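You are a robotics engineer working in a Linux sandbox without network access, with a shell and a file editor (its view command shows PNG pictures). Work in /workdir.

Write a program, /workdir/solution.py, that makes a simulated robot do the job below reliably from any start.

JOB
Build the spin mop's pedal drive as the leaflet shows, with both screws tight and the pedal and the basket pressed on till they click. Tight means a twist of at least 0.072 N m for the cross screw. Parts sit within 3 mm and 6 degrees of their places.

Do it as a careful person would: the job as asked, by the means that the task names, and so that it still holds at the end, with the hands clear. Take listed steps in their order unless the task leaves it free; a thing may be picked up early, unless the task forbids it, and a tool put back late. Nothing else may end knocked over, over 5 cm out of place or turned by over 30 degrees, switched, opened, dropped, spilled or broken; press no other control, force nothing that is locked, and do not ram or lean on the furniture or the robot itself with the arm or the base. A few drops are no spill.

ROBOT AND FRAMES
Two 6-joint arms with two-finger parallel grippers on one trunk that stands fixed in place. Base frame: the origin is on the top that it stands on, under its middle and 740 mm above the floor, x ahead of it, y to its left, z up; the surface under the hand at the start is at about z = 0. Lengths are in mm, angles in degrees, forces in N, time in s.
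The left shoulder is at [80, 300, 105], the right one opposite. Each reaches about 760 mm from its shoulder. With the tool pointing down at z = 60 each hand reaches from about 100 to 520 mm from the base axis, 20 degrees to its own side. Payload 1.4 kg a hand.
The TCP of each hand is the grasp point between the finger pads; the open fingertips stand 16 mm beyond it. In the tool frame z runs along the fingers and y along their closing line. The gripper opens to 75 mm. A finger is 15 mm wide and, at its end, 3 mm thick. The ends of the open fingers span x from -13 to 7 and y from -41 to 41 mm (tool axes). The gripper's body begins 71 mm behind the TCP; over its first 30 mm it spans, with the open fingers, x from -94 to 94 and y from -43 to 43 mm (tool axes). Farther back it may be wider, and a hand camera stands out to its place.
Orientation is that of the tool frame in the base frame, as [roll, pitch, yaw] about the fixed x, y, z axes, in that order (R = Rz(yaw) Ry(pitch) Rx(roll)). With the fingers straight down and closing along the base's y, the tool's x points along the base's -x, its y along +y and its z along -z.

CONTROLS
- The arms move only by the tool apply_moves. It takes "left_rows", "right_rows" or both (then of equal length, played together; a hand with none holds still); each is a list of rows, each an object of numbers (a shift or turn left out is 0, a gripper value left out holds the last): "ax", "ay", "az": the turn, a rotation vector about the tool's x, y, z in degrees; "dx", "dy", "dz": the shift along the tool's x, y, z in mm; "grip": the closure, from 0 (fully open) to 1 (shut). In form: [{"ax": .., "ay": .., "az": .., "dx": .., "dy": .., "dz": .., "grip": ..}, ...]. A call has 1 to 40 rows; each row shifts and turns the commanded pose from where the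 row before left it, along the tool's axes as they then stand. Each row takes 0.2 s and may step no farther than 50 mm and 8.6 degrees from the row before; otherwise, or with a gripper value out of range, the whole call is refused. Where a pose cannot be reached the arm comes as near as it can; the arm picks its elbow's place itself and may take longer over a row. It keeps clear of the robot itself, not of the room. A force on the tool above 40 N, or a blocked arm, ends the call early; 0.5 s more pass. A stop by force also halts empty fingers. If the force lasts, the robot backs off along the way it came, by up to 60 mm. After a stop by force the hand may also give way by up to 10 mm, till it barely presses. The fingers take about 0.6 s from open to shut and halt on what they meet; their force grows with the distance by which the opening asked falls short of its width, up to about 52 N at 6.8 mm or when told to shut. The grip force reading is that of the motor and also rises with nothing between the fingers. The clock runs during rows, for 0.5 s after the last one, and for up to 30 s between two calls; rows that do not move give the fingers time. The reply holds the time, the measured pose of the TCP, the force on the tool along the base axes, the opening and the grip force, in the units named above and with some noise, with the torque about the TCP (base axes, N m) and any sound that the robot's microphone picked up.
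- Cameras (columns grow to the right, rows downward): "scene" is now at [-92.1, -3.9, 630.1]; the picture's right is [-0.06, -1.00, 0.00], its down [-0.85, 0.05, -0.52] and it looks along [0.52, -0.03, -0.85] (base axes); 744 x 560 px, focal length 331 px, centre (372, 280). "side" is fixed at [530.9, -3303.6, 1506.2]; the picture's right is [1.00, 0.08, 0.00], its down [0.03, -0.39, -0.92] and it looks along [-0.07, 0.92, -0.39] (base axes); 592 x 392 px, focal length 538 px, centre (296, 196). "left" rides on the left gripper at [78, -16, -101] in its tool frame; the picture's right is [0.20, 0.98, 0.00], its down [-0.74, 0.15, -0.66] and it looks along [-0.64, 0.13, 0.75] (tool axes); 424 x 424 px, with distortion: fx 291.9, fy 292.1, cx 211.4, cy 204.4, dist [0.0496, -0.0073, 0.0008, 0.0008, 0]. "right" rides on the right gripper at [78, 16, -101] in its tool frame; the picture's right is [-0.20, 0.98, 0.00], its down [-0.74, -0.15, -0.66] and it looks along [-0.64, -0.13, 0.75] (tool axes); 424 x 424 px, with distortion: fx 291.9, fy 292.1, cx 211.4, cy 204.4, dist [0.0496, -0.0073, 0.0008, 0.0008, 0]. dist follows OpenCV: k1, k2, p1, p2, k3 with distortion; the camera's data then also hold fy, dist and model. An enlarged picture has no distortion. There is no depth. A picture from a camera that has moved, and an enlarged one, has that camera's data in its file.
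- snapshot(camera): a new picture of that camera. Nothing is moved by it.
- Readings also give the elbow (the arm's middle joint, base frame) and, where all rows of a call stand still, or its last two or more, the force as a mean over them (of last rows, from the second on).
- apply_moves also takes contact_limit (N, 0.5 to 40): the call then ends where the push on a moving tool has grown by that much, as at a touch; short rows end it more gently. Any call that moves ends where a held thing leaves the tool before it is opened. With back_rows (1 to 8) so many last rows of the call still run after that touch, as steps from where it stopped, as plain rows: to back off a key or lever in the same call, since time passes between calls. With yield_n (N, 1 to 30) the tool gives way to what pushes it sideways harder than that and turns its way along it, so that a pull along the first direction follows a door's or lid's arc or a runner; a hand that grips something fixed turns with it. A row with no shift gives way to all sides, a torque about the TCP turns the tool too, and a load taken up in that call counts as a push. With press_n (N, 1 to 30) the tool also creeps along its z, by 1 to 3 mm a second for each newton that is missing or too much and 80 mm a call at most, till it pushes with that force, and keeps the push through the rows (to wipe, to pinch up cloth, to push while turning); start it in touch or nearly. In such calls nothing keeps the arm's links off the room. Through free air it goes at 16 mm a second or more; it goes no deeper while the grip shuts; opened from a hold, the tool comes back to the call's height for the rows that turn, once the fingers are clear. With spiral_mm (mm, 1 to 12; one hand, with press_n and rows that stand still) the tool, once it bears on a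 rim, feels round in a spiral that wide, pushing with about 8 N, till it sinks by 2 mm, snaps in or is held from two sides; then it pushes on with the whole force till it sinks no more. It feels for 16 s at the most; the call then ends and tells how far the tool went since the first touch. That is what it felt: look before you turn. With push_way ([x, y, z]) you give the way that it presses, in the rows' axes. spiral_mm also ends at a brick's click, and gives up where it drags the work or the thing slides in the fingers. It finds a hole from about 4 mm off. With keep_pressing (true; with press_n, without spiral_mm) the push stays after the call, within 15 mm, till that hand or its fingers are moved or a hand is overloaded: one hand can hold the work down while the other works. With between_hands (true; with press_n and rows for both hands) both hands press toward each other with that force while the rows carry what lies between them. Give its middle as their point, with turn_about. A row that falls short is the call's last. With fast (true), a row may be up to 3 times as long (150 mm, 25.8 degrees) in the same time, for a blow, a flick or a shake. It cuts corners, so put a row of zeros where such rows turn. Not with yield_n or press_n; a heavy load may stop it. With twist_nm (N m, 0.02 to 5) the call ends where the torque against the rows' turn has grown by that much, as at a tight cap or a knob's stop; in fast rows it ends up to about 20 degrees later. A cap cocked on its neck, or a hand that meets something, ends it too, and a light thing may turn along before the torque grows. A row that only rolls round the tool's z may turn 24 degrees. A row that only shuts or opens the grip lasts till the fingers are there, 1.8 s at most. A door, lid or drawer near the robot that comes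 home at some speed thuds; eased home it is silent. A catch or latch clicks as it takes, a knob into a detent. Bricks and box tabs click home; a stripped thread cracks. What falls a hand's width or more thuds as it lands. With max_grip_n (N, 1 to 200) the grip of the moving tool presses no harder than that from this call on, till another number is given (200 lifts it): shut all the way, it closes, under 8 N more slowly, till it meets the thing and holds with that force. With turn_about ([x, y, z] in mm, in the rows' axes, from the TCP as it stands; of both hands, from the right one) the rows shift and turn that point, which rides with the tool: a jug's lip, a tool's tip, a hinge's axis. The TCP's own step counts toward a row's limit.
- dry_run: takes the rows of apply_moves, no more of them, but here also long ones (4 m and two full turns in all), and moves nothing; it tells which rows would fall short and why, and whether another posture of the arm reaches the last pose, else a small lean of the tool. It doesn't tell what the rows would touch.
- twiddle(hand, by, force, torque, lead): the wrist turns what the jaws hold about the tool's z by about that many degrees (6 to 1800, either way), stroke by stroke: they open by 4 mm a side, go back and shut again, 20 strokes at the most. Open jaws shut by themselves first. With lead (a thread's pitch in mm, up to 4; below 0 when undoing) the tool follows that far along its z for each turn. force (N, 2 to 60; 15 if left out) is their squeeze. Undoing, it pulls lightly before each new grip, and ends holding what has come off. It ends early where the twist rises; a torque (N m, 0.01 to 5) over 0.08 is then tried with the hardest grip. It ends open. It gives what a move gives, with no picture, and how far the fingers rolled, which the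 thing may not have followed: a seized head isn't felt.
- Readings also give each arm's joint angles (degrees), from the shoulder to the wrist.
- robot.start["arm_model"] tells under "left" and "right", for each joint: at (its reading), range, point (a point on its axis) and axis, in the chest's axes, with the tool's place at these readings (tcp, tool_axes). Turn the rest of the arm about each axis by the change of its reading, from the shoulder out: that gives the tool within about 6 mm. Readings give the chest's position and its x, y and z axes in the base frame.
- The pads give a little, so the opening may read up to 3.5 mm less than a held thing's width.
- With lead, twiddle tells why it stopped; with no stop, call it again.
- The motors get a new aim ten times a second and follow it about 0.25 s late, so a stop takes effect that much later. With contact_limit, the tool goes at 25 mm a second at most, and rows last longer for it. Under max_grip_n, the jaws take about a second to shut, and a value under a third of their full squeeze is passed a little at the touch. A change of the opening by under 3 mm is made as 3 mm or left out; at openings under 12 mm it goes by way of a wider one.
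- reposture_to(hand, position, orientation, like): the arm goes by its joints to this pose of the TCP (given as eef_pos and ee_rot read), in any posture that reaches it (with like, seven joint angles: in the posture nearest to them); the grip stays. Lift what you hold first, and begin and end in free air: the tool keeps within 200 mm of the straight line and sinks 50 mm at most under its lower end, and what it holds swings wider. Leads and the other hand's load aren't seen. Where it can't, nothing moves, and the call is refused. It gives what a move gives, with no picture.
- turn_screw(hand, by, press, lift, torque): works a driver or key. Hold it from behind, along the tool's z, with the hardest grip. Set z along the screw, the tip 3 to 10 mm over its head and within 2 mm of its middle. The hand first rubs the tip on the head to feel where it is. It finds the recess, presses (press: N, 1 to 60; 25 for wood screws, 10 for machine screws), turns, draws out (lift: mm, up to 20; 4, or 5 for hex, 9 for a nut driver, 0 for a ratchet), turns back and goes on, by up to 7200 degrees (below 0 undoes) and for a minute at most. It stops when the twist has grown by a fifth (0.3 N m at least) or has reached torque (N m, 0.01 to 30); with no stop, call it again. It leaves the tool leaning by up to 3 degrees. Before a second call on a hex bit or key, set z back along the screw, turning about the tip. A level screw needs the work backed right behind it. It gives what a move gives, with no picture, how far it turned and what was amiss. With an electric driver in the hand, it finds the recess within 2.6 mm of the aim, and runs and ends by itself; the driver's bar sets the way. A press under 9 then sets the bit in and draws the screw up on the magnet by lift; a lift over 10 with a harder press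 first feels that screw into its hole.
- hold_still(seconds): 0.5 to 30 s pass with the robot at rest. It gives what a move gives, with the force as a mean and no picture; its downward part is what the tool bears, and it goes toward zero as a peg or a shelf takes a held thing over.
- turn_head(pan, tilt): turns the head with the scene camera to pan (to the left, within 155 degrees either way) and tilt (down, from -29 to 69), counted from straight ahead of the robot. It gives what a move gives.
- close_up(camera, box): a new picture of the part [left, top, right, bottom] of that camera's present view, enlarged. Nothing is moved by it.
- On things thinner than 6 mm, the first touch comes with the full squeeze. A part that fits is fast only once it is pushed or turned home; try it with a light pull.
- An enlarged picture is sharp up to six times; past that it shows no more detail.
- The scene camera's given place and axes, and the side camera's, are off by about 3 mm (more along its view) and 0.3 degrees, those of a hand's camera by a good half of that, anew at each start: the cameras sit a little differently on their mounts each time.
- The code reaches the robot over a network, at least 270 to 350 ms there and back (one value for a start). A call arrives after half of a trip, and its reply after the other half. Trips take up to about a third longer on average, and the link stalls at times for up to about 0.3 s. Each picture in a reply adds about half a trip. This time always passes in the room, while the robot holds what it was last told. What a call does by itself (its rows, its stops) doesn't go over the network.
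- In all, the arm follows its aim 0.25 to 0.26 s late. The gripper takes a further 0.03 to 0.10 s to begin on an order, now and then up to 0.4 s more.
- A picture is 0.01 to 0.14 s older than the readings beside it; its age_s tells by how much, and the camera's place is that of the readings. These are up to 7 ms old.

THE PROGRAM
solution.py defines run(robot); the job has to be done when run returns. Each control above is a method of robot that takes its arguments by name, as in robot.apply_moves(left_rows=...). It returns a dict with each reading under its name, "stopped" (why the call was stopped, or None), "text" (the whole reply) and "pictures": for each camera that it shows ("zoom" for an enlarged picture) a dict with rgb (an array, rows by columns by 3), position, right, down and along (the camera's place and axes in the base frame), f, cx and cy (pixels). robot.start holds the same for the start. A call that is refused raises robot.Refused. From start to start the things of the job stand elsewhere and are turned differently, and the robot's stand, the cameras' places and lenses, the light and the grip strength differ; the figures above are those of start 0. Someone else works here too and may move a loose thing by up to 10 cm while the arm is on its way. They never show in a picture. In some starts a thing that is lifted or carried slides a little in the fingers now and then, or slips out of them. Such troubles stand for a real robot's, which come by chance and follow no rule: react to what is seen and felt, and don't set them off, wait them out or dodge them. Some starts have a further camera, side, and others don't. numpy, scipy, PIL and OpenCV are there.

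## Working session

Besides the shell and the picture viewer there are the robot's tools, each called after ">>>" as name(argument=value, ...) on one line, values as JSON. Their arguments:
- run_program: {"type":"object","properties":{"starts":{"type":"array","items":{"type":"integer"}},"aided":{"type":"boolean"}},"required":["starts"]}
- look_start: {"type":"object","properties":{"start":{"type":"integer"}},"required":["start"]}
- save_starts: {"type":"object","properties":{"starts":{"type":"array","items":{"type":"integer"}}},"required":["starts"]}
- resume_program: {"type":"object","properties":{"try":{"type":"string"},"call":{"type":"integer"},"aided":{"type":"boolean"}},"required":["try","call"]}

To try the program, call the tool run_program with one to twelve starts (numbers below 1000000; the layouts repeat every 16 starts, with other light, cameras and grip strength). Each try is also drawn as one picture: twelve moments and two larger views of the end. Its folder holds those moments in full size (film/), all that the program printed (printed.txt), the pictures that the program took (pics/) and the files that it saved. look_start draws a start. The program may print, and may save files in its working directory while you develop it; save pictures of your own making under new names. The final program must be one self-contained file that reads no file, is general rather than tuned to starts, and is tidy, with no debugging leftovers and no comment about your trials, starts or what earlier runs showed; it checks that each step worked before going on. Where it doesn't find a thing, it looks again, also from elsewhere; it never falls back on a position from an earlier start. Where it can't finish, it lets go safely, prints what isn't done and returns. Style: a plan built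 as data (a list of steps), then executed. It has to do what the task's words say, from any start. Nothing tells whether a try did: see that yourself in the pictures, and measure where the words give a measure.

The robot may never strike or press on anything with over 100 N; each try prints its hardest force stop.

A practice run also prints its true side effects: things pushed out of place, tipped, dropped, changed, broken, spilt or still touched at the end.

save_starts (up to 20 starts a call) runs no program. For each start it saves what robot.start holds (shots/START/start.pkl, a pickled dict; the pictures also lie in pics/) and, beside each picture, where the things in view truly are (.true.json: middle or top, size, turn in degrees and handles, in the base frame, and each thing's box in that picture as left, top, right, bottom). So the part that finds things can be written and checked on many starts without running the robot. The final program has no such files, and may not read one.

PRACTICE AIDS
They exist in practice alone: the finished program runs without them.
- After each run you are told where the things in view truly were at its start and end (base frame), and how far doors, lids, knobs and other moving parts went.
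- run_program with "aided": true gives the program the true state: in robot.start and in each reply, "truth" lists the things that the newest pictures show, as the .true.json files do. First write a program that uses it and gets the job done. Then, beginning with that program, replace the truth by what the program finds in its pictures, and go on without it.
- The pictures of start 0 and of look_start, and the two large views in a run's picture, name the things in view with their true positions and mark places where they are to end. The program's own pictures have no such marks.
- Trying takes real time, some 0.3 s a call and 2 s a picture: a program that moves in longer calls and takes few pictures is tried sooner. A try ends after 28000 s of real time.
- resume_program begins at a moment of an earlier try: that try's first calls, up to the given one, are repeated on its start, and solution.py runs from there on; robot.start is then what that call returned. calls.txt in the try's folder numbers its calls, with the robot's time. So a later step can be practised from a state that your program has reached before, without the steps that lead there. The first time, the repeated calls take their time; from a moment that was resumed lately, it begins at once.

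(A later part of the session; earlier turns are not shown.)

```bash
cd /workdir; cat src/o_work.py src/y_plan.py src/z_run.py; for s in 100 101 102 103 104 105 106 107 108 109 110 111; do d=runs/052_start$s; echo $s $(ls $d/pics/*.png | wc -l) $(tail -1 $d/calls.txt | cut -c1-60) $(stat -c %y $d/printed.txt | cut -c12-19) $(ls -tr --time-style=full-iso -l $d/pics | sed -n '2p;$p' | awk '{print substr($7,1,8)}'); done
```

```text
# ---------------------------------------------------------------- working through the plan

class Worker(Fitter):
    """Does each step till it has worked, and sorts things out between the attempts."""
    ATTEMPTS = 8

    def find(self, things):
        """Makes sure that it is known where the things are."""
        if any(thing.root.place is None for thing in things):
            self.take_stock(things)
        for thing in things:
            if thing.root.place is None:
                raise Missing(f"the {thing.root.name} is nowhere to be seen")

    def recover(self, step, trouble):
        """Lifts the hands clear after a mishap, and gives up what is no longer known."""
        reply, host = self.robot.hold_still(seconds=0.5), self.things[step.host]
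        for arm in self.arms.values():
            arm.read(reply)
            arm.refresh()
            arm.station = None
            if arm.load and (arm.load.fast or not arm.grips):
                thing, arm.load = arm.load, None
                if step.entry and thing.name == step.part and host.root.place is not None and norm(self.offset(step)[:2]) < 15:
                    thing.put(self.seat(step), host)
                else:
                    thing.put(None)
            with suppress(Trouble, self.robot.Refused):
                if arm.grasp and arm.grips and not arm.load:
                    arm.set_fingers(arm.grasp.width + 2 * self.LET_GO)
                if min(arm.pose[2, 3], arm.load.pose[2, 3] if arm.load else np.inf) < 85:
                    arm.line(raised(arm.pose, 40), 5, free=False)
        part = self.things[step.part]
        if isinstance(trouble, Lost) or part.place is not None and not part.parent and part.askew:
            thing = trouble.thing if isinstance(trouble, Lost) else part
            place, parent = thing.place, thing.parent
            thing.put(None)
            if parent:
                self.take_stock([thing], 3)
                if thing.place is None:
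                    thing.put(place, parent)

    def perform(self, step):
        stuck = 0
        for attempt in range(self.ATTEMPTS):
            try:
                self.find([self.things[name] for name in (step.part, step.host, step.mate) if name])
                if attempt and step.check and step.check(self, step):
                    return
                if stuck == 2:
                    stuck = -1
                    self.slide_work(step)
                step.action(self, step)
                if step.check and not step.check(self, step):
                    raise Trouble(f"the {step.part} is not seen in its place")
                return
            except Missing:
                raise
            except Exception as trouble:
                print(f"Trying to {step.text}: {trouble}.")
                say('TROUBLE', trouble, '' if isinstance(trouble, Trouble) else _tb.format_exc())
                stuck += not isinstance(trouble, Lost)
                self.recover(step, trouble)
        raise Trouble(f"{self.ATTEMPTS} attempts have failed")

    def get_ready(self):
        """Finds the things and calibrates both arms on them."""
        self.take_stock([self.things[step.part] for step in self.plan])
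        for arm in self.arms.values():
            with suppress(Trouble):
                self.acquaint(arm)

    def wind_up(self):
        """Empties the hands, sees the screwdriver back in its place and folds the arms up."""
        back = next(step for step in self.plan if step.action is Fitter.put_back)
        for arm, _ in product(self.arms.values(), range(3)):
            with suppress(Exception):
                if arm.load and arm.load.name != back.part:
                    self.put_aside(arm)
        with suppress(Exception):
            if self.things[back.part].place is None or not self.is_back(back):
                self.perform(back)
        for arm in 2 * [self.arms[self.working], self.other(self.arms[self.working])]:
            with suppress(Exception):
                if arm.load:
                    self.put_aside(arm)
                self.park(arm)
def screw_steps():
    screws = [(f"screw {k + 1}", post) for k, post in enumerate(POSTS)]
    return [
        *(Step(f"stand {screw} in its hole", Builder.stand_screw, Builder.is_seated, screw, "cover",
               (*post, SCREW_HOME + SCREW_RUN), turns=36, entry=9.2, lift=34) for screw, post in screws),
        *(Step(f"run {screw} down", Fitter.run_down, Fitter.is_down, screw, "cover",
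               (*post, SCREW_HOME + SCREW_RUN), turns=36, lift=30, grasp=twirling(90)) for screw, post in screws),
        *(Step(f"tighten {screw}", Fitter.tighten, None, "screwdriver", "cover",
               (*post, COVER_TOP + 1.5), turns=36, lift=30, mate=screw) for screw, post in screws),
        Step("put the screwdriver back", Fitter.put_back, Fitter.is_back, "screwdriver"),
    ]


PLAN = [
    Step("set the housing down within easy reach", Builder.draw_near, None, "housing"),
    Step("lay the toothed bar in its channel", Builder.lay_bar, Builder.is_at_stop, "bar",
         seat=(CHANNEL_X, -41.5, 4.7), entry=7.5, lift=33, play=(2.5, 6, 3)),
    Step("lay the spring behind the bar", Builder.lay_spring, Builder.is_seated, "spring",
         seat=(-52.5, 28.5, 10.7), turns=2, entry=8, lift=35, mate="bar", play=(2.5, 4, 3.5)),
    Step("put the yellow gear on the middle pin", Builder.mount_gear, Builder.is_seated, "yellow gear",
         seat=(PINS["yellow gear"], AXLE_Y, 4.8), turns=24, entry=27, lift=48),
    Step("put the red spindle on the end pin", Builder.mount_gear, Builder.is_seated, "spindle",
         seat=(PINS["spindle"], AXLE_Y, 4.8), turns=12, entry=22, lift=48, mate="yellow gear"),
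    Step("put the white gear on the first pin", Builder.mount_gear, Builder.is_seated, "white gear",
         seat=(PINS["white gear"], AXLE_Y, 4.8), turns=28, entry=27, lift=48, mate="yellow gear"),
    Step("put the cover on", Builder.close_cover, Builder.is_closed, "cover", seat=(0, 0, COVER_SEAT), entry=33, lift=72),
    *screw_steps(),
    Step("press the pedal on till it clicks", Builder.press_on, Builder.is_fast, "pedal",
         seat=(-50.1, -86, 14.25), turns=2, entry=9, lift=36, mate="bar"),
    Step("press the basket on till it clicks", Builder.press_on, Builder.is_fast, "basket",
         seat=(PINS["spindle"], AXLE_Y, 50.8), turns=4, entry=18, lift=38, mate="spindle"),
]
def run(robot):
    worker, left = Worker(robot, PLAN), list(PLAN)
    try:
        worker.get_ready()
        while left:
            worker.perform(left[0])
            print(f"Done: {left.pop(0).text}.")
    except Exception as trouble:
        print(f"Giving up: {trouble}.\nNot done: {'; '.join(step.text for step in left)}.")
    finally:
        worker.wind_up()
100 350 1356 2163.6 s apply_moves 23:50:35 00:00:00 00:00:00
101 216 711 992.6 s apply_moves 22:15:04 00:00:00 00:00:00
102 330 1225 1929.2 s apply_moves 23:30:55 00:00:00 00:00:00
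103 371 1345 2152.1 s apply_moves 00:07:52 00:00:00 00:00:00
104 280 1038 1620.2 s apply_moves 23:19:33 00:00:00 00:00:00
105 302 1101 1779.8 s apply_moves 00:17:36 00:00:00 00:00:00
106 354 1148 1871.4 s apply_moves 23:12:14 00:00:00 00:00:00
107 151 514 765.4 s apply_moves 22:03:25 00:00:00 00:00:00
108 371 1391 2172.9 s apply_moves 23:48:38 00:00:00 00:00:00
109 381 1342 2060.4 s apply_moves 23:49:33 00:00:00 00:00:00
110 335 1312 2033.0 s apply_moves 23:48:51 00:00:00 00:00:00
111 337 1284 2093.6 s apply_moves 23:49:28 00:00:00 00:00:00
```

```bash
cd /workdir; cat src/j_move.py src/k_hand.py
```

```text
# ---------------------------------------------------------------- finding ways for the arms

PAST_FINGERS = spin(radians(-17), 0)
ALL_ROUND = shift(np.array([0, 7, 0, -7, 0]), np.array([0, 0, 7, 0, -7]), -3)


class Barred(Trouble):
    """There is no way to a posture, or the robot would not take it."""


def strain(q):
    """How ill postures suit fine work; infinite where they cannot be had."""
    margin, cramped = degrees(leeway(q)), np.maximum(-q[..., 1] - 0.1, 0) * 4
    return np.where(margin > 2.5, 12 / np.maximum(margin, 1) + (q[..., 4] / 0.7) ** 2 + (q[..., 5] / 2.5) ** 2 + cramped ** 2, np.inf)


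class Mover(Bench):
    """Takes the hands from place to place, clear of everything."""

    def __init__(self, robot):
        super().__init__(robot)
        self.dice, self.working = np.random.default_rng(0), "left"
        self.body = Obstacles([(KEEP_OUT, np.eye(4))], ((), ()), Clutter())

    def room(self, arm, obstacles, q, width, load=None):
        """The least room, beyond what it needs, that any part of the arm and of its load has in these postures.
        The robot guards its own body by what the joints read, so that is heeded as well."""
        def around(frames, balls, obstacles):
            centres, radii = arm_balls(frames)
            points = np.concatenate([carry(frames[-1], balls[:, :3]), centres[..., 4:, :]], -2)
            return obstacles.room(points, np.r_[balls[:, 3] + balls[:, 4], radii[4:] + 12], obstacles is not self.body).min(-1)

        balls = gripper_balls(arm.hand, width)
        rooms = [around(chain(foot_of(arm.hand), q), balls[-21:], self.body)] + [150 * norm(q - posture, axis=-1) - 25 for posture in arm.banned]
        if load:
            balls = np.r_[balls, np.pad(carry(load.place, load.kind.hull), ((0, 0), (0, 2)))]
        return np.min(rooms + [around(self.model.frames(arm.hand, q), balls, obstacles)], axis=0)

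    def margin(self, arm):
        return 12 + self.error(arm.hand) / 2

    def threaded(self, arm, postures):
        """A path through these postures, in steps that start and end gently."""
        dense = np.concatenate([np.linspace(a, b, 25)[1:] for a, b in zip(postures, postures[1:])])
        dense = gaussian_filter1d(np.r_[[postures[0]] * 4, dense, [postures[-1]] * 4], 1.0, axis=0, mode="nearest")
        poses = self.model.frames(arm.hand, dense)[-1]
        steps = to_twist(inv(poses[:-1]) @ poses[1:])
        way = np.r_[0, np.cumsum(np.maximum(norm(steps[:, :3], axis=1) / 44, norm(steps[:, 3:], axis=1) / radians(7.5)))]
        speeds = next(v for v in (np.minimum(1, np.minimum(np.arange(n) + 1, n - np.arange(n)) / 4) for n in count(1)) if v.sum() >= way[-1])
        return np.array([np.interp(np.cumsum(speeds) / speeds.sum() * way[-1], way, joint) for joint in dense.T]).T

    def way_to(self, arm, goal, width):
        """A low path to a posture that keeps a margin, which shrinks near its ends; None if every path is blocked.
        If none of the usual paths will do, the best of them is bent at random for as long as that helps."""
        obstacles, margin, unsafe = self.obstacles(arm, planned=False), self.margin(arm), 1e4
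        ends = np.array([arm.q, goal])
        end_room = self.room(arm, obstacles, ends, width, arm.load)
        end_places = self.model.frames(arm.hand, ends)[-1][:, :3, 3]

        def judged(vias):
            vias = np.clip(vias, LOWEST + 0.03, HIGHEST - 0.03)
            path = self.threaded(arm, [ends[0], *vias, ends[1]])
            dense = np.r_[path, (path + np.r_[[arm.q], path[:-1]]) / 2]
            away = norm(self.model.frames(arm.hand, dense)[-1][:, None, :3, 3] - end_places, axis=2)
            room = self.room(arm, obstacles, dense, width, arm.load)
            lack = np.maximum(np.minimum(margin, (end_room + 0.15 * away - 1).min(1)) - room, 0)
            safe = arm.can_follow(path) and (room > np.minimum(margin / 3, (end_room + 0.03 * away - 3).min(1))).all()
            return norm(lack) + unsafe * (not safe), path, vias

        lifts = [ends - radians([0, angle, 0, -angle / 3, 0, 0]) for angle in (0, 7, 14, 24)]
        tucks = [lifts[2] + share * (FOLDED - lifts[2]) * [0, 1, 1, 1, 1, 0] for share in (0.35, 0.7, 1)]
        usual = lifts[1:] + [[lifts[2][0], *vias, lifts[2][1]] for vias in tucks] + tucks
        best = judged(lifts[0])
        for k in range(600):
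            if best[0] == 0 or best[0] < unsafe and k > 120:
                break
            bend = self.dice.normal(0, self.dice.uniform(0.02, 0.3), 6) * (self.dice.random((len(best[2]), 1)) < 0.6)
            best = min(best, judged(usual[k] if k < len(usual) else best[2] + bend), key=lambda way: way[0])
        return best[1] if best[0] < unsafe else None

    def allowed_way(self, arm, goal, width, beyond=()):
        """A free path to a posture, which the robot agrees to take, as it does the postures beyond it."""
        for _ in range(5):
            path = self.way_to(arm, goal, width)
            if path is None:
                break
            some = path[::-(len(path) // (40 - len(beyond)) + 1)][::-1]
            k = arm.first_refused(np.array([*some, *beyond]))
            if k is None:
                return path
            arm.banned.append([*some, *beyond][k])
            say('BARRED', arm.hand, k, len(some), degrees(arm.banned[-1]).round())
            if k >= len(some) or norm(some[k] - goal) < 0.15:
                break
        raise Barred(f"the {arm.hand} hand has no free way")

    def travel(self, arm, goal, width=None, then=None):
        """Takes the arm to a posture, after the other one has made way, provided that the tool can then go on through these poses."""
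        if leeway(goal) < 0:
            raise Trouble(f"the {arm.hand} hand cannot reach that far")
        other = self.other(arm)
        if other.station is None and np.abs(other.q - FOLDED)[:4].max() > 0.2:
            self.park(other)
        if not arm.load:
            arm.refresh()
        beyond = () if then is None else [q for q in arm.joints_for(then) if leeway(q) > 0.02]
        path = self.allowed_way(arm, goal, max(arm.width, width or 0), beyond)
        self.working = arm.hand
        arm.follow(path, None if arm.load else width)

    def park(self, arm, swing=0.0):
        goal = FOLDED + [swing, 0, 0, 0, 0, 0]
        if swing and self.room(arm, self.obstacles(arm, planned=False), goal, arm.width, arm.load) < 10:
            raise Trouble(f"the {arm.hand} arm cannot be swung aside")
        if np.abs(arm.q - goal).max() > 0.03:
            arm.follow(self.allowed_way(arm, goal, arm.width))

    def vantage(self, arm, point, distances, novelty=0.0, slants=(12, 62)):
        """A posture from which the hand's camera looks at the point, so many degrees off the vertical;
        'novelty' favours those that differ from earlier ones."""
        n = 12000
        heading, slant, roll = (radians(self.dice.uniform(*span, n)) for span in ((0, 360), slants, (70, 290)))
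        looks, far = turn(2, heading) @ turn(0, pi + slant) @ turn(2, roll), self.dice.uniform(*distances, n)
        tools = pose(looks, point) @ shift(z=-far) @ PAST_FINGERS @ inv(self.model.mount(arm.hand))
        q, obstacles = arm.joints_for(tools), self.obstacles(arm)
        earlier = np.array([s.q for s in self.model.sightings if s.camera == arm.hand] or [arm.q])[-12:]
        fresh = norm((q[:, None] - earlier) * [1, 1.5, 1.5, 1.5, 1.5, 0.7], axis=2).min(1)
        costs = strain(q) - novelty * np.fmin(fresh, 1.8) + far / 100 + 15 * np.maximum(lean_of(tools @ pose(DOWN)) - radians(35), 0)
        hidden = []
        for some in np.array_split(q[np.argsort(costs)[:np.isfinite(costs).sum()]], 20):
            for posture in some[self.room(arm, obstacles, some, arm.width, arm.load) > self.margin(arm)] if len(some) else ():
                ray = np.linspace(point, self.model.camera(arm.hand, posture)[:3, 3], 20)[5:]
                if obstacles.room(ray, 0).min() > 3:
                    return posture
                hidden.append(posture)
        if not hidden:
            raise Trouble(f"the {arm.hand} hand finds no place to look from")
        return hidden[0]

    def acquaint(self, arm):
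        """Calibrates an arm by looking at the larger things from several postures."""
        foot = self.model.foot(arm.hand)[:3, 3]
        marks = [thing for thing in self.known() if not thing.parent and thing.kind.shape.flaw < 0.2 and thing.kind.shape.radius > 25]
        large = sorted((thing for thing in marks if thing.name in ("housing", "cover")), key=lambda thing: norm(thing.middle - foot))
        large = [thing for thing in large if norm(thing.middle - foot) < 560] or large[:1]
        for k, target in enumerate((8 * large)[:8]):
            if self.error(arm.hand) < 8:
                break
            self.travel(arm, self.vantage(arm, target.middle, (210, 300), novelty=4.0 * (k > 0)), 30)
            self.find_mount(arm)
            view = self.picture(arm.hand)
            if self.sight(arm.hand, target, self.error(arm.hand), view):
                for thing in marks:
                    if thing is not target and norm(view.project(thing.middle) - view.centre) < 0.36 * view.size[0]:
                        self.sight(arm.hand, thing, 12, view)
        if self.error(arm.hand) > 8:
            raise Trouble(f"the {arm.hand} hand's camera does not make out the housing")

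    def views(self):
        """Ever more views of the table: from the head with the arms swung aside, and then from the hands."""
        for swing in (0, -65, 50):
            for arm in self.arms.values():
                with suppress(Trouble):
                    self.park(arm, radians(swing) * SIDES[arm.hand])
            yield self.overview()
        for (far, bearing), arm in product(((190, 75), (260, 35), (420, 25), (420, -10), (230, -20), (400, -40), (200, -70)), self.arms.values()):
            with suppress(Trouble):
                self.acquaint(arm)
                point = carry(foot_of(arm.hand) @ spin(radians(bearing) * SIDES[arm.hand]), far * X)
                self.travel(arm, self.vantage(arm, point, (280, 340)), 0)
                yield self.picture(arm.hand)

    def take_stock(self, wanted, most=None):
        """Surveys the table for as long as a wanted thing is missing, in so many views at most."""
        for view in islice(self.views(), most):
            self.survey(view)
            if all(thing.root.place is not None for thing in wanted):
                return
# ---------------------------------------------------------------- choosing how to hold a thing

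@dataclass
class Hold:
    """A way to move a thing: the arm, the grasp, the tool's pose in the thing's frame and the thing's pose at the end."""
    cost: float
    arm: Arm = None
    grasp: Grasp = None
    tool: np.ndarray = None
    goal: np.ndarray = None


def cheapest(holds):
    return min(holds, key=lambda hold: hold.cost, default=Hold(np.inf))


def backed_off(thing, tools, height):
    """The tool's poses, drawn back along the fingers till their tips are so high over the thing."""
    top = carry(thing.pose, thing.kind.shape.corners)[:, 2].max()
    return tools @ shift(z=np.maximum(top + height - carry(tools, FINGERTIP)[..., 2], 0) / np.minimum(tools[..., 2, 2], -0.3))


def awkward(arm, tools, others):
    """The cost of working at these poses, from which the tool must also get to the other ones."""
    q = arm.joints_for(tools)
    return strain(q) + 0.3 * strain(arm.joints_for(others)) + 2 * lean_of(tools @ pose(DOWN)) ** 2 + np.fmax(q[..., 1] - 0.9, 0)


def goal_costs(arm, goals, grasp, which, lift):
    """The cost of letting a thing down to each goal, and of swinging it there, with each of these poses of a grasp."""
    swung = (goals[..., None, :, :] @ (spin(angle) @ grasp.poses[which]) for angle in radians(grasp.swings[::2]))
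    return np.mean([awkward(arm, tools, raised(tools, lift)) for tools in swung], axis=0)


class Chooser(Mover):
    """Weighs the ways in which the hands could take a thing and set it down."""
    GAP, LET_GO, DETOUR = 5.0, 2.0, 4.0

    def gap(self, thing):
        """How far from a thing the fingers come down on either side; there is little room in the housing."""
        return self.GAP / 2 if thing.parent is self.things["housing"] else self.GAP

    def crowded(self, arm, obstacles, tools, others, width):
        """The cost of having little room at these poses and on the way to the other ones."""
        ends = arm.joints_for(tools), arm.joints_for(others)
        room = np.min([self.room(arm, obstacles, ends[0] + share * (ends[1] - ends[0]), width) for share in (0, 0.4, 1)], axis=0)
        return np.where(room > -7, np.exp(-np.maximum(room, -7) / 2.5), np.inf)

    def pick_costs(self, arm, thing, grasp):
        """The cost of each of the grasp's poses; those that are askew or near one that has failed cost more."""
        tools = thing.pose @ grasp.poses
        looks = backed_off(thing, tools, 30)
        costs = grasp.cost + awkward(arm, tools, looks) + 4 * np.abs(grasp.poses[:, 2, 1]) + 8 * np.abs(tools[:, 2, 1])
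        can = np.isfinite(costs)
        if can.any():
            costs[can] += self.crowded(arm, self.obstacles(arm, thing), tools[can], looks[can], grasp.width + 2 * self.gap(thing))
        for hand, tool in thing.tried:
            costs += 3 * (hand == arm.hand) * np.exp(-(norm(to_twist(inv(tool) @ tools)[:, 3:], axis=1) / 0.6) ** 2)
        return costs

    def ways(self, thing, grasps):
        """For each arm and grasp, the cost of taking the thing with each pose. A thing in a hand can only stay as it is held."""
        if not isinstance(thing.parent, Arm):
            return {(arm, grasp): self.pick_costs(arm, thing, grasp) for arm in self.arms.values() for grasp in grasps}
        held = [replace(grasp) for grasp in grasps if grasp.width == thing.parent.grasp.width]
        for grasp in held:
            grasp.poses = inv(thing.place)[None]
        return {(thing.parent, grasp): np.zeros(1) for grasp in held}

    def best_hold(self, arm, thing, grasp, pick_costs, goals, lift):
        """The arm's cheapest way to take the thing and to let it down by 'lift' mm to one of the goals."""
        can, best = np.flatnonzero(np.isfinite(pick_costs)), Hold(np.inf)
        costs = pick_costs[can] + goal_costs(arm, goals, grasp, can, lift)
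        order = np.argsort(costs, axis=None)[:min(np.isfinite(costs).sum(), 1500)]
        obstacles = self.obstacles(arm, thing)
        for first in range(0, len(order), 100):
            i, j = np.unravel_index(order[first:first + 100], costs.shape)
            if costs[i[0], j[0]] > best.cost:
                break
            tools = goals[i] @ spin(radians(grasp.swings))[:, None] @ grasp.poses[can[j]]
            total = costs[i, j] + self.crowded(arm, obstacles, tools, raised(tools, lift), grasp.width + 2 * self.LET_GO).max(0)
            k = np.argmin(total)
            if total[k] < best.cost:
                best = Hold(total[k], arm, grasp, grasp.poses[can[j[k]]], goals[i[k]])
        return best

    def choose_hold(self, thing, goals, lift, grasp):
        return cheapest(self.best_hold(arm, thing, way, costs, goals, lift) for (arm, way), costs in self.ways(thing, [grasp]).items())

    def room_at(self, thing, spots, *but):
        """The room that the thing would have around it if it lay at these poses."""
        cell, corner = 5.0, np.array([-100.0, -700.0])
        grid = np.dstack([np.dstack(np.indices((180, 280))) * cell + corner, np.full((180, 280), 20.0)])
        rooms = self.obstacles(self.arms["left"], thing, *but).room(grid, 0, over_table=False)
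        i, j = np.moveaxis(((carry(spots, thing.kind.footprint)[..., :2] - corner) / cell).round().clip(0, [179, 279]).astype(int), -1, 0)
        return rooms[i, j].min(-1)

    def free_spots(self, thing, turns):
        """Poses in which the thing could lie on the table clear of all else, and the room that it would have there."""
        lying = pose(at=-carry(thing.kind.lie, thing.kind.shape.centre) * [1, 1, 0]) @ thing.kind.lie
        x, y = (axis.ravel() for axis in np.mgrid[140:480:20, -440:441:20])
        spots = (shift(x, y)[:, None] @ spin(np.linspace(0, 2 * pi, turns, endpoint=False)) @ lying).reshape(-1, 4, 4)
        room = self.room_at(thing, spots)
        return spots[room > 22], room[room > 22]

    def choose_relay(self, thing, goals, lift, last):
        """The best hold for laying the thing down on the table somewhere, from where the grasp 'last' takes it to a goal."""
        spots, room = self.free_spots(thing, 4 if last.yaws is ANY_WAY else 18)
        some = self.dice.permutation(len(spots))[:1200]
        spots, room, start = spots[some], room[some], (thing.place, thing.parent, thing.spot)
        picks = self.ways(thing, thing.kind.grasps)

        def costs_at_spots(arm, grasp, before):
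            few = np.argsort(before)[:24]
            tools = spots[:, None] @ grasp.poses[few]
            return (awkward(arm, tools, raised(tools, 40)) + before[few]).min(1)

        costs = np.min([costs_at_spots(*way, before) for way, before in picks.items()], axis=0) + np.exp(2 - room / 15)
        costs += np.min([costs_at_spots(arm, last, goal_costs(arm, goals, last, ..., lift).min(0)) for arm in self.arms.values()], axis=0)
        holds, tried, thing.tried = [], thing.tried, []
        for spot in spots[np.argsort(costs)[:min(20, np.isfinite(costs).sum())]]:
            holds.append(cheapest(self.best_hold(arm, thing, grasp, before, spot[None], 40) for (arm, grasp), before in picks.items()))
            thing.put(spot)
            holds[-1].cost += self.choose_hold(thing, goals, lift, last).cost + self.DETOUR
            thing.place, thing.parent, thing.spot = start
        thing.tried = tried
        return cheapest(holds)
```

```bash
cd /workdir; cat src/l_hand.py; sed -n 1,60p src/f_body.py
```

```text
# ---------------------------------------------------------------- taking and setting down

class Lost(Trouble):
    """A thing is not where it was thought to be."""

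    def __init__(self, thing):
        super().__init__(f"the {thing.name} is not where it was seen")
        self.thing = thing


class Missing(Trouble):
    """A thing was not found in any view."""


class Handler(Chooser):
    """Picks things up and brings them somewhere."""
    IN_HAND, ASTRAY = doubt([1.2, 0.5, 1.0], [1.5, 3, 3]), doubt([2, 2, 2], 4)

    def in_sight(self, arm, thing, tool):
        """The share of the thing's edges that the hand's camera would have in sight with the tool at this pose."""
        lens = self.lenses[arm.hand]
        lens.pose = tool @ self.model.mount(arm.hand)
        others = [(fingers(arm.width), tool)] + ([(arm.load.kind.shape, tool @ arm.load.place)] if arm.load else [])
        others += [(rider.kind.shape, rider.pose) for rider in self.known(thing) if rider.root is thing]
        return Edges(lens, thing.kind.shape, thing.pose, others, 100).share

    def peephole(self, arm, thing, tool):
        """A posture near this pose of the tool from which the camera sees the thing past the load."""
        angles = np.arange(12) * pi / 6
        tools = np.concatenate([[tool]] + [shift(far * cos(angles), far * sin(angles), 4) @ tool for far in (40, 80, 120, 160)])
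        q = arm.joints_for(tools)
        if self.in_sight(arm, thing, tool) > 0.25:
            return q[0]
        can = np.flatnonzero(np.isfinite(strain(q)))
        can = can[self.room(arm, self.obstacles(arm), q[can], arm.width, arm.load) > 6] if len(can) else can
        return q[max(can, default=0, key=lambda k: min(self.in_sight(arm, thing, tools[k]), 0.4) - norm(tools[k] - tool) / 1000)]

    def see(self, arm, thing, reach):
        """Looks at a thing on the table, unless the fingers or their load hide it."""
        if self.in_sight(arm, thing, arm.pose) > 0.2 and not any(self.sight(arm.hand, thing, far) for far in (reach, 2 * reach + 6)):
            raise Lost(thing)

    def see_before_pick(self, arm, thing, reach):
        self.see(arm, thing.root, reach)
        if thing.parent:
            view = self.picture(arm.hand, thing.middle, thing.kind.shape.radius + 6)
            if not self.sight_rider(view, thing, [thing.pose], 3, self.ASTRAY):
                raise Lost(thing)

    def see_load(self, arm):
        """Finds how the load sits in the fingers."""
        thing = arm.load
        for reach, pivot, spread in ((3, 0, self.IN_HAND), (10, 16, 4 * self.IN_HAND)):
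            view = self.picture(arm.hand, thing.middle, thing.kind.shape.radius + reach + 3)
            if arm.grips and self.sight_rider(view, thing, thing.turned(arm.pose[:3, 1], pivot, 8), reach, spread):
                return
        arm.check_grip()

    def reach_for(self, thing, hold):
        """Brings the open fingers around the thing. Fingertips that are to be near the table feel their way down to it.
        The height of a thing that lies on another one is in doubt, so after a miss it is taken to lie lower than it seems."""
        arm, grasp = hold.arm, hold.grasp
        pinch, width = carry(inv(hold.tool), grasp.centre), grasp.width + 2 * self.gap(thing)
        self.acquaint(arm)
        thing.tried.append((arm.hand, thing.pose @ hold.tool))
        if (thing.pose @ hold.tool)[2, 0] < -0.45:
            self.travel(arm, self.vantage(arm, thing.middle, (170, 220)), width)
            self.see_before_pick(arm, thing, 12)
        self.travel(arm, arm.joints_for(backed_off(thing, thing.pose @ hold.tool, 30)), width, ALL_ROUND @ thing.pose @ hold.tool)
        self.see_before_pick(arm, thing, 12)
        arm.hover(thing.pose @ hold.tool, 4 + 2 * self.gap(thing))
        self.see_before_pick(arm, thing, 4)
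        if thing.parent and not isinstance(grasp, LowGrasp):
            thing.place = raised(thing.place, -2.5 * (thing.misses % 3))
        target = thing.pose @ hold.tool
        arm.settle(target, pinch, within=0.6)
        if isinstance(grasp, LowGrasp):
            arm.sink(raised(target, -6), pinch, 1.0)
        else:
            arm.sink(target, pinch)
        arm.relax()
        say('pick miss', carry(inv(target) @ arm.pose, pinch) - pinch)

    def seize(self, thing, hold):
        arm, grasp = hold.arm, hold.grasp
        self.reach_for(thing, hold)
        if thing.home is None:
            thing.home = thing.kind.resting(thing.pose)
        arm.grasp = grasp
        arm.set_fingers(0, grasp.force)
        say('closed', arm.width)
        thing.misses = 0 if arm.grips else thing.misses + 1
        if thing.misses:
            self.withdraw(arm, thing, self.gap(thing))
            raise Trouble(f"the fingers missed the {thing.name}")
        held = inv(arm.pose) @ thing.pose
        twist = to_twist(held @ hold.tool)[3:] * [0, 1, 0]
        arm.load = thing
        thing.put(pose(at=carry(held, grasp.centre) * [1, 0, 1]) @ from_twist(np.r_[0, 0, 0, twist])
                  @ pose(at=-carry(inv(hold.tool), grasp.centre)) @ inv(hold.tool), arm)

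    def pick(self, thing, hold):
        if hold.arm.load is not thing:
            self.seize(thing, hold)
            hold.arm.line(raised(hold.arm.pose, 25), 8)
            self.see_load(hold.arm)

    def withdraw(self, arm, thing, gap):
        arm.relax()
        arm.set_fingers(arm.grasp.width + 2 * gap)
        arm.rise(12)
        arm.line(backed_off(thing, arm.pose, 25), 6)

    def let_go(self, arm, parent):
        thing, arm.load = arm.load, None
        thing.put(inv(parent.pose) @ thing.pose if parent else thing.kind.resting(thing.pose), parent)
        self.withdraw(arm, thing, self.LET_GO)

    def lay_down(self, arm, place):
        thing = arm.load
        self.travel(arm, arm.joints_for(raised(place, 40) @ inv(thing.place)), then=ALL_ROUND @ place @ inv(thing.place))
        self.see_load(arm)
        arm.hover(place @ inv(thing.place), 9)
        arm.sink(raised(place, -4) @ inv(thing.place), np.zeros(3), 1.0)
        self.let_go(arm, None)
        thing.tried.clear()
        self.see(arm, thing, 8)

    def put_aside(self, arm):
        """Lays the load on the handiest free place of the table."""
        thing = arm.load
        spots, room = self.free_spots(thing, 18)
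        tools = spots @ inv(thing.place)
        costs = awkward(arm, tools, raised(tools, 40)) + np.exp(2 - room / 15) + norm(spots[:, :3, 3] - thing.middle, axis=1) / 300
        few = np.argsort(costs)[:min(200, np.isfinite(costs).sum())]
        if not len(few):
            raise Trouble(f"there is no room to lay the {thing.name} down")
        costs = costs[few] + self.crowded(arm, self.obstacles(arm), tools[few], raised(tools[few], 40), arm.width + 2 * self.LET_GO)
        tried = list(thing.tried)
        self.lay_down(arm, spots[few[np.argmin(costs)]])
        thing.tried = tried

    def stand_up(self, thing):
        """Sets a toppled thing down so nearly upright that it rights itself."""
        upward = Rotation.from_rotvec(unit(np.cross(thing.pose[:3, 2], UP)) * (lean_of(thing.pose) - radians(22))).as_matrix()
        spots = self.dice.permutation(self.free_spots(thing, 12)[0])[:800]
        grasp = replace(thing.kind.grasps[0], depth=6.3, tilts=(50, -50, 57, -57, 64, -64, 70, -70))
        hold = self.choose_hold(thing, spots @ pose(upward @ thing.pose[:3, :3], 6 * UP), 40, grasp)
        say('stand up', hold.cost)
        if hold.arm is None:
            raise Trouble(f"no hand can stand the {thing.name} up")
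        self.pick(thing, hold)
        self.lay_down(hold.arm, hold.goal)

    def fetch(self, thing, goals, lift, grasp):
        """Takes the thing in a hand so that it can get to one of the goals, by way of the table if need be."""
        if thing.askew and lean_of(thing.pose @ inv(thing.kind.lie)) > radians(60):
            self.stand_up(thing)
        relays = 0
        for _ in range(20):
            hold = self.choose_hold(thing, goals, lift, grasp)
            relay = self.choose_relay(thing, goals, lift, grasp) if hold.cost > thing.kind.patience and relays < 2 else Hold(np.inf)
            say(thing.name, 'direct', hold.cost, 'relay', relay.cost)
            if hold.arm is None and relay.cost == np.inf:
                break
            with suppress(Barred):
                self.pick(thing, cheapest([hold, relay]))
                if hold.cost <= relay.cost:
                    return hold
                self.lay_down(relay.arm, relay.goal)
                relays += 1
        raise Trouble(f"no hand can bring the {thing.name} to its place")
# ---------------------------------------------------------------- the robot's body

FINGER = np.array([[14.9, -3.5, 3.0], [-14.1, -35.5, 7.7], [-61.0, -80.0, 28.0]])  # tool z, x of the slanted edge, thickness
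STRAIGHT_EDGE, FINGERS_SEEM_NEARER = 6.5, 1.4
FOLDED = radians([0, -35, 25, -25, 0, 0])
MAST = [Solid(rect(-25, 25, -25, 25), rect(-190, -140, -25, 25), 0, 560, edged=False), slab(-50, 42, -45, 45, 25)]
ARM_BASE = [post(48, 110), slab(-42, 42, -104, 104, 6)]
KEEP_OUT = [Solid(ring(0, 0, 54, 8), ring(-120, 0, 46, 8), 0, 600, edged=False)] + MAST[1:] + [
    solid for y in (300, -300) for solid in (post(82, 165, 60, y), slab(18, 102, y - 104, y + 104, 6))]


def fingers(width, sections=2):
    """The fingers' shape in the tool's frame."""
    solids = []
    for side, k in product((1, -1), range(sections)):
        outer, inner = (rect(far, STRAIGHT_EDGE, *sorted([side * width / 2, side * (width / 2 + thick)])) for _, far, thick in FINGER[k:k + 2])
        solids.append(Solid(inner, outer, FINGER[k + 1, 0], FINGER[k, 0]))
    return Shape(solids, "black", 0.6)


def gripper_balls(hand, width):
    """Balls that fill the gripper, in the tool's frame: x, y, z, radius and the room that each should have."""
    balls = []
    for z in (14.4, 11, 7, 2, -4, -11, -20, -32, -46):
        far, r = np.interp(-z, -FINGER[:, 0], FINGER[:, 1]), np.interp(-z, -FINGER[:, 0], FINGER[:, 2]) / 2
        xs = np.linspace(far + r, STRAIGHT_EDGE - r, 2 + int((STRAIGHT_EDGE - far - 2 * r) / (2.2 * r + 2)))
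        balls += [(x, side * (width / 2 + r), z, r, 1.5 + r / 2) for x in xs for side in (1, -1)]
    balls += [(x, y, -85, 17, 8) for x in (-78, -52, -26, -2) for y in (-36, -12, 12, 36)]
    balls += [(-44, 0, -125, 38, 12), (-44, 0, -165, 42, 15), (78, -16 * SIDES[hand], -101, 20, 8)]
    return np.array(balls + [(x, -10 * SIDES[hand], -120, 14, 8) for x in (20, 50)])


def arm_balls(frames):
    """Balls that fill an arm from its shoulder to its wrist, for the frames that 'chain' gives."""
    steps = np.linspace(0, 1, 6)[:, None]
    links = steps * LINKS[2], FOREARM - (1 - steps) * [205, 0, 0], [[55, 0, -30], [55, 0, -80]]
    centres = np.concatenate([carry(frame, points) for frame, points in zip(frames[1:4], links)], -2)
    return centres, np.array([50, 40, 36, 36, 42, 55, 48, 38, 34, 34, 38, 46, 42, 42.0])


def arm_outlines(frames, hand, width):
    """Clouds of points whose hulls cover what the arm hides in a picture."""
    star = unit(np.array([v for v in product((-1, 0, 1), repeat=3) if any(v)], float))
    centres, radii = arm_balls(frames)
    balls = gripper_balls(hand, width)
    centres, radii = np.r_[centres, carry(frames[-1], balls[:, :3])], np.r_[radii, balls[:, 3]] + 10
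    last = len(centres) - 1
    groups = [[k, k + 1] for k in range(11)] + [range(14, last - 4), [11, 12, 13, last - 4, last - 3], [last - 2, last - 1, last]]
    clouds = [(centres[group, None] + radii[group, None, None] * star).reshape(-1, 3) for group in map(list, groups)]
    return clouds + [carry(foot_of(hand), solid.corners) for solid in ARM_BASE]


class Obstacles:
    """What a hand keeps clear of: the table, convex solids, the balls of the other arm and clutter of unknown shape."""

    def __init__(self, placed, balls, clutter):
        planes = [np.resize(np.c_[s.normals, -s.offsets], (10, 4)) @ inv(T) for solids, T in placed for s in solids]
        self.planes, self.balls, self.clutter = np.array(planes, np.float32), balls, clutter

    def room(self, points, radii, over_table=True):
```

```bash
cd /workdir; cat src/d_parts.py
```

```text
# ---------------------------------------------------------------- the things of the job
# Each has its origin in the middle of its underside, the spring in its very middle. The housing's tongue points along -y.

FLOOR, WALL_TOP, CHANNEL_X, BAR_AT_STOP, BAR_PITCH, AXLE_Y = 4.0, 12.0, -49.85, -44.6, 7.85, 2.05
PINS = {"white gear": -31.13, "yellow gear": 16.86, "spindle": 59.9}
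POSTS = [(-74.25, 34.1), (-74.25, -34.1)]
COVER_SEAT, COVER_TOP, PEG, SQUARE_PHASE = 12.9, 25.1, (-0.25, -42.0), radians(15)
PRESSED_AT = {"pedal": 16.0, "basket": 22.4}
SCREW_SHANK, SCREW_LENGTH, SCREW_LYING, SPRING_ON_REST = 14.0, 18.0, radians(80), 11.6
DECKS = {"cover": (85, 46, COVER_TOP), "housing": (83, 44, FLOOR), "rest": (15, 21, 5.8), "block": (35, 19, 7)}
CARD = shift(y=-94) @ spin(radians(-27), 0)


def housing_shape():
    solids = [box(-86, 86, -47, 47, 0, FLOOR), box(-61.85, -37.9, -105.2, -47, 0, FLOOR)]
    solids += [box(*outline, FLOOR, WALL_TOP) for outline in (
        (-86, 86, 44.6, 47), (83.55, 86, -47, 44.6), (-86, -83.55, -47, 44.6), (-83.55, -59.35, -47, -44.6),
        (-40.35, 83.55, -47, -44.6))]
    solids += [box(*outline, FLOOR, 9) for outline in (
        (-61.85, -59.35, -105.2, 44.6), (-40.35, -37.9, -105.2, -20.4), (-59.35, -40.35, -105.2, -102.7),
        (-45.65, -43.05, 20.4, 44.6))]
    solids += [cone(x, y, 6, 6, FLOOR, 35.1) for x, y in POSTS]
    for x, top in zip(PINS.values(), (31.5, 31.5, 26.5)):
        solids += [cone(x, AXLE_Y, 2.72, 2.72, FLOOR, top - 1.5), cone(x, AXLE_Y, 2.72, 1.5, top - 1.5, top)]
    return Shape(solids, "teal", 1.5, [edge for x, y in POSTS for edge in hole(x, y, 35.1, 2.5)])


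def cover_shape():
    boss = PINS["spindle"], AXLE_Y
    solids = [box(-86, 86, -47, 47, 0, COVER_TOP), box(-25.65, 13.35, -5.5, 9.5, COVER_TOP, 35.2),
              cone(*boss, 14, 14, COVER_TOP, 37, 40)]
    return Shape(solids, "teal", 1.5, hole(*boss, 37, 7.1, 32) + [edge for x, y in POSTS for edge in hole(x, y, COVER_TOP, 2.87)])


def bar_shape():
    outline, peg = tooth(2.41, 8.1, (1.9, 1.95, 0.55)), shift(*PEG)
    solids = [box(-8.5, 2.41, -57, 57, 0, 9.55), box(2.41, 8.23, -57, -0.57, 0, 9.55),
              box(-3.95, 3.95, -3.95, 3.95, 9.55, 16.5, frame=peg), Solid(square(3.95), square(3.2), 16.5, 18.3, frame=peg)]
    return Shape(solids + [Solid(outline, outline, 0, 8.9, frame=shift(y=10.25 + BAR_PITCH * k)) for k in range(6)], "black", 1.2)


def spring_shape():
    t = np.linspace(-3.5, 3.5, 99)
    along = np.interp(t, [-3.5, -2.89, 2.89, 3.5], [-13.6, -13.2, 13.2, 13.6])
    return Wire(np.c_[5 * sin(2 * pi * t), along, 5 * cos(2 * pi * t)], 0.775, 0.3)


def rest_shape():
    return Shape([box(-16, 16, -22, 22, 0, 5.5), box(6.45, 9.75, -20.2, 20.2, 5.5, 8.7), box(-9.75, -6.45, -20.2, 20.2, 5.5, 8.7)],
                 "wood", 1.0)


def yellow_shape():
    return Shape(gear(22, 0, 10) + gear(10, 10, 21.1) + [cone(0, 0, 8.1, 8.1, 21.1, 29, 32)], "yellow", 1.0, hole(0, 0, 29, 4.25))


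def white_shape():
    return Shape(gear(28, 11.9, 20) + [cone(0, 0, 8.1, 8.1, 20, 29.1, 32)], "white", 1.0, hole(0, 0, 29.1, 4.25))


def spindle_shape():
    top = spin(SQUARE_PHASE)
    return Shape(gear(12, 0, 9.9) + [
        cone(0, 0, 6.39, 6.39, 9.9, 46, 32), cone(0, 0, 6.39, 4.6, 46, 47, 32), box(-4.19, 4.19, -4.19, 4.19, 47, 62.5, frame=top),
        Solid(square(4.19), square(2.8), 62.5, 63.9, frame=top)], "red", 1.0)


def pedal_shape():
    inner, outer = bevelled(23.6, 14.5, 0.9), bevelled(25, 15.9, 1.5)
    ribs = [box(-21, 21, y - 1.27, y + 1.27, 13.8, 16) for y in 6.04 * (np.arange(4) - 1.5)]
    return Shape([Solid(inner, outer, 9.2, 10.6), Solid(outer, outer, 10.6, 12.4), Solid(outer, inner, 12.4, 13.8)] + ribs, "blue", 1.0)


def basket_shape():
    slope = np.tan(pi / 40)
    low, high = (np.array([[r - 2.4, (2.4 - r) * slope], [r, -r * slope], [r, r * slope], [r - 2.4, (r - 2.4) * slope]]) for r in (46.4, 61.9))
    wall = [Solid(low, high, 0, 62, edged=False, frame=spin(k * pi / 20)) for k in range(40)]
    rim = cone(0, 0, 46.4, 61.9, 0, 62, 60).edges + hole(0, 0, 62, 59.5, 60)
    return Shape(wall + [cone(0, 0, 46.4, 46.4, 0, 3, 40, edged=False), box(-7.7, 7.7, -7.7, 7.7, 3, 22.4)], "white", 2.0, rim)


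def screw_shape():
    return Shape([cone(0, 0, 1.45, 2.45, 0, 0.8, 16), cone(0, 0, 2.45, 2.45, 0.8, SCREW_SHANK, 16),
                  cone(0, 0, 4.62, 4.62, SCREW_SHANK, 17, 20), cone(0, 0, 4.62, 3.73, 17, SCREW_LENGTH, 20)], None, 0.5,
                 hole(0, 0, SCREW_LENGTH, 2.96))


def block_shape():
    return Shape([box(-36, 36, -20, 20, 0, 3), box(-28, 28, -13, 13, 3, 11)], "wood", 1.2, hole(-15, 0, 11, 2.6) + hole(15, 0, 11, 2.6))


def bit_shape(length=35):
    solids, edges = lathe([(0, 0.7), (2.4, 2.7), (12, 3), (length, 3)], ring(0, 0, 1, 12))
    return Shape(solids, "dark", 0.6, edges + hole(0, 0, 15.9, 3.05))


def driver_shape():
    profile = [(103.1, 9.1), (104.8, 11.4), (109.6, 13), (120, 11.8), (126.9, 12.3), (141.4, 15), (153.4, 15.9), (175, 16),
               (188, 15.9), (197, 15.3), (200.7, 12.7), (203.7, 6.7)]
    section = ring(0, 0, 1, 20) / norm(ring(0, 0, 1, 20), 2.7, axis=1, keepdims=True) * [0.96, 1]
    (solids, edges), bit = lathe(profile, section, bands=(4, 8)), bit_shape(16)
    return Shape(solids + bit.solids, "handle", 1.5, edges + bit.lines, flaw=3.0)


def leaflet_shape():
    return Shape([box(-210, 210, 0, 1, 0, 297, frame=CARD)], None, 4.0)


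def slab(x0, x1, y0, y1, top, bottom=0):
    return box(x0, x1, y0, y1, bottom, top, edged=False)


def post(r, top, x=0, y=0, bottom=0):
    return cone(x, y, 1.04 * r, 1.04 * r, bottom, top, 8, edged=False)


TIP, PAD_X = 16.0, 1.0
FINGERTIP = np.array([PAD_X, 0, TIP])
ANY_WAY, EITHER_WAY, ACROSS = tuple(range(0, 360, 15)), (0, 180), (90, 270)


@dataclass(eq=False)
class Grasp:
    """Where a thing is pinched, in its own frame; how far below that the fingertips may go; its width there; the turns
    of the closing line from its y, the tilts about that line and the leans about its y; the force; the turns about its z through
    which it is to be swung at its goal; how much further than to that width the fingers may shut; and how ill it is liked.
    Angles are in degrees."""
    centre: tuple
    depth: float
    width: float
    yaws: tuple
    tilts: tuple = (0, 8, -8, 16, -16, 24, -24, 32, -32, -40, -47)
    leans: tuple = (0,)
    force: float = 30
    swings: tuple = (0,)
    give: float = 3.6
    cost: float = 0.0

    @cached_property
    def poses(self):
        """The tool's poses in the thing's frame."""
        lean, yaw, tilt = radians(list(product(self.leans, self.yaws, self.tilts))).T
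        depth = (self.depth - 5 * np.abs(sin(tilt))) / cos(tilt)
        return pose(turn(1, lean) @ turn(2, yaw) @ turn(1, tilt) @ DOWN, self.centre) @ shift(-PAD_X, 0, depth - TIP)


class LowGrasp(Grasp):
    """A lying screw, pinched by the very ends of the fingers. Its tilts are to the sides."""

    @cached_property
    def poses(self):
        lean, yaw, tilt = radians(list(product(self.leans, self.yaws, self.tilts))).T
        skew, slant = wrap(yaw, pi), np.clip((lean + SCREW_LYING) / 0.35, -1, 1)
        turned = turn(1, -SCREW_LYING) @ turn(2, skew) @ turn(0, tilt) @ turn(1, lean + SCREW_LYING) @ turn(2, yaw - skew) @ DOWN
        return pose(turned, self.centre) @ shift(slant * cos(yaw - skew) - 1.5, 0, 3.2 - 0.3 * np.abs(slant) - 6 * np.abs(tilt) - TIP)


@dataclass
class Kind:
    """A thing's shape, the turn after which it looks the same, the rough solids that the hands keep clear of,
    its grasps (all but the first only serve to move it about the table), how it lies on the table, into how many
    turns that look nearly alike its period falls, how costly a hold may be before it is rather laid down on the way,
    by how many degrees it may lean after a fall, and groups of other poses in which it would look much the same."""
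    shape: Shape
    period: float
    blocks: list
    grasps: list = ()
    lie: np.ndarray = field(default_factory=lambda: np.eye(4))
    twins: int = 1
    patience: float = 9.0
    leans: tuple = (0, 18, 38)
    likenesses: tuple = ()

    def resting(self, T):
        """The pose near T in which it lies on the table."""
        return levelled(T @ inv(self.lie)) @ self.lie

    def unrolled(self, T):
        """The pose T; a round thing that lies on its side is rolled to have the usual side down."""
        return T @ spin(np.arctan2(-T[2, 1], -T[2, 0]) * (self.lie[2, 2] < 0.5))

    @cached_property
    def hull(self):
        """Points all over the rough solids."""
        return np.concatenate([np.r_[s.corners, (s.corners + np.roll(s.corners, 1, 0)) / 2] for s in self.blocks])

    @cached_property
    def footprint(self):
        """Points all over the ground that it takes as it lies."""
        corners = carry(self.lie, self.hull)
        grid = np.mgrid[-120:121:12.0, -120:121:12.0, 0:1].reshape(3, -1).T
        under = carry(inv(self.lie), grid)
        below = np.any([solid.hides(under, np.tile(self.lie[2, :3], (len(under), 1))) for solid in self.blocks], axis=0)
        return np.r_[under[below], self.hull[cv2.convexHull(corners[:, :2].astype(np.float32), returnPoints=False)[:, 0]]]


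def kinds():
    housing, cover, rest, block = housing_shape(), cover_shape(), rest_shape(), block_shape()
    handle = Grasp((0, 0, 163), 11.5, 32.2, EITHER_WAY, leans=(-85.6,), force=200)
    head = LowGrasp((0, 0, 15.5), 0, 9.2, EITHER_WAY, (0,), (-38, -42, -46, -54, -63, -72, -80), force=45)
    askew = replace(head, yaws=(0, 25, -25, 180, 205, 155), tilts=(0, 10, -10), leans=tuple(range(-120, -39, 10)))
    shank = replace(askew, centre=(0, 0, 7), tilts=(0, 6, -6), give=7.5, cost=5)
    knob = Grasp((-4, 2, 30.5), 4.2, 15, EITHER_WAY, force=40)
    return {
        "housing": Kind(housing, 2 * pi, housing.solids[:11] + [post(6, 35.1, *at) for at in POSTS]
                        + [post(2.7, 31.5, x, AXLE_Y) for x in PINS.values()],
                        [Grasp((PINS["yellow gear"], AXLE_Y, 21), 7, 5.4, ANY_WAY, force=52)]),
        "cover": Kind(cover, 2 * pi, cover.solids[:2] + [post(14, 37, PINS["spindle"], AXLE_Y)],
                      [replace(knob, tilts=knob.tilts[:7]), knob, Grasp((PINS["spindle"], AXLE_Y, 32), 5.7, 28, ANY_WAY, force=52)]),
        "basket": Kind(basket_shape(), pi / 2, [cone(0, 0, 50, 65, 0, 62, 8, edged=False)],
                       [Grasp((0, 0, 18), 6, 15.4, EITHER_WAY + ACROSS, (-8, -14, -20, -26), force=52)]),
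        "white gear": Kind(white_shape(), pi / 14, [post(37.4, 20), post(8.1, 29)], [Grasp((0, 0, 25), 3.8, 16.2, ANY_WAY)]),
        "yellow gear": Kind(yellow_shape(), pi, [post(29.9, 10), post(14.9, 21.1), post(8.1, 29)],
                            [Grasp((0, 0, 25.5), 3.4, 16.2, ANY_WAY)], twins=11),
        "spindle": Kind(spindle_shape(), pi / 2, [post(17.3, 10), post(6.4, 64)], [Grasp((0, 0, 39), 8, 12.8, ANY_WAY)],
                        twins=3, leans=(0, 25, 80, 103)),
        "bar": Kind(bar_shape(), 2 * pi, [slab(-8.5, 8.2, -57, 57, 9.6), post(5, 18.3, *PEG)], [Grasp((-0.13, -15, 7), 2.7, 16.7, ACROSS)],
                    likenesses=([shift(y=BAR_PITCH)], [shift(y=-BAR_PITCH)])),
        "pedal": Kind(pedal_shape(), pi, [slab(-25, 25, -16, 16, 16)],
                      [Grasp((0, 0, 11.5), 7.5, 31.8, EITHER_WAY, force=52), Grasp((0, 0, 11.5), 7.5, 50, ACROSS)]),
        "rest": Kind(rest, pi, rest.solids),
        "block": Kind(block, pi, block.solids),
        "screwdriver": Kind(driver_shape(), 2 * pi, [slab(-15, 15, -17, 17, 205, 102), slab(-3, 3, -5, 5, 102)],
                            [replace(handle, yaws=(0,), swings=(52, 26, 0, -26, -52)), handle], shift(-102, 0, 3) @ spin(radians(85.6), 1), leans=(0, 12)),
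        "spring": Kind(spring_shape(), pi, [slab(-6, 6, -14.5, 14.5, 6, -6)],
                       [Grasp((0, 0, 0), 2.6, 11.7, ACROSS, force=15), Grasp((0, 0, 1.5), 3.5, 29, EITHER_WAY, force=8)],
                       shift(z=5.85), patience=40, leans=(0, 15, -15), likenesses=np.split(spin(radians(np.arange(0, 360, 20)), 1), 3)),
        "screw": Kind(screw_shape(), 2 * pi, [post(4.6, SCREW_LENGTH)], [head, askew, shank], shift(z=3.6) @ spin(SCREW_LYING, 1) @ shift(z=-9)),
        "leaflet": Kind(leaflet_shape(), 2 * pi, [Solid(rect(-215, 215, -99, 97), rect(-215, 215, 38, 97), 0, 270, edged=False),
                                                  slab(-2000, 2000, 105, 500, 2000)]),
    }
```

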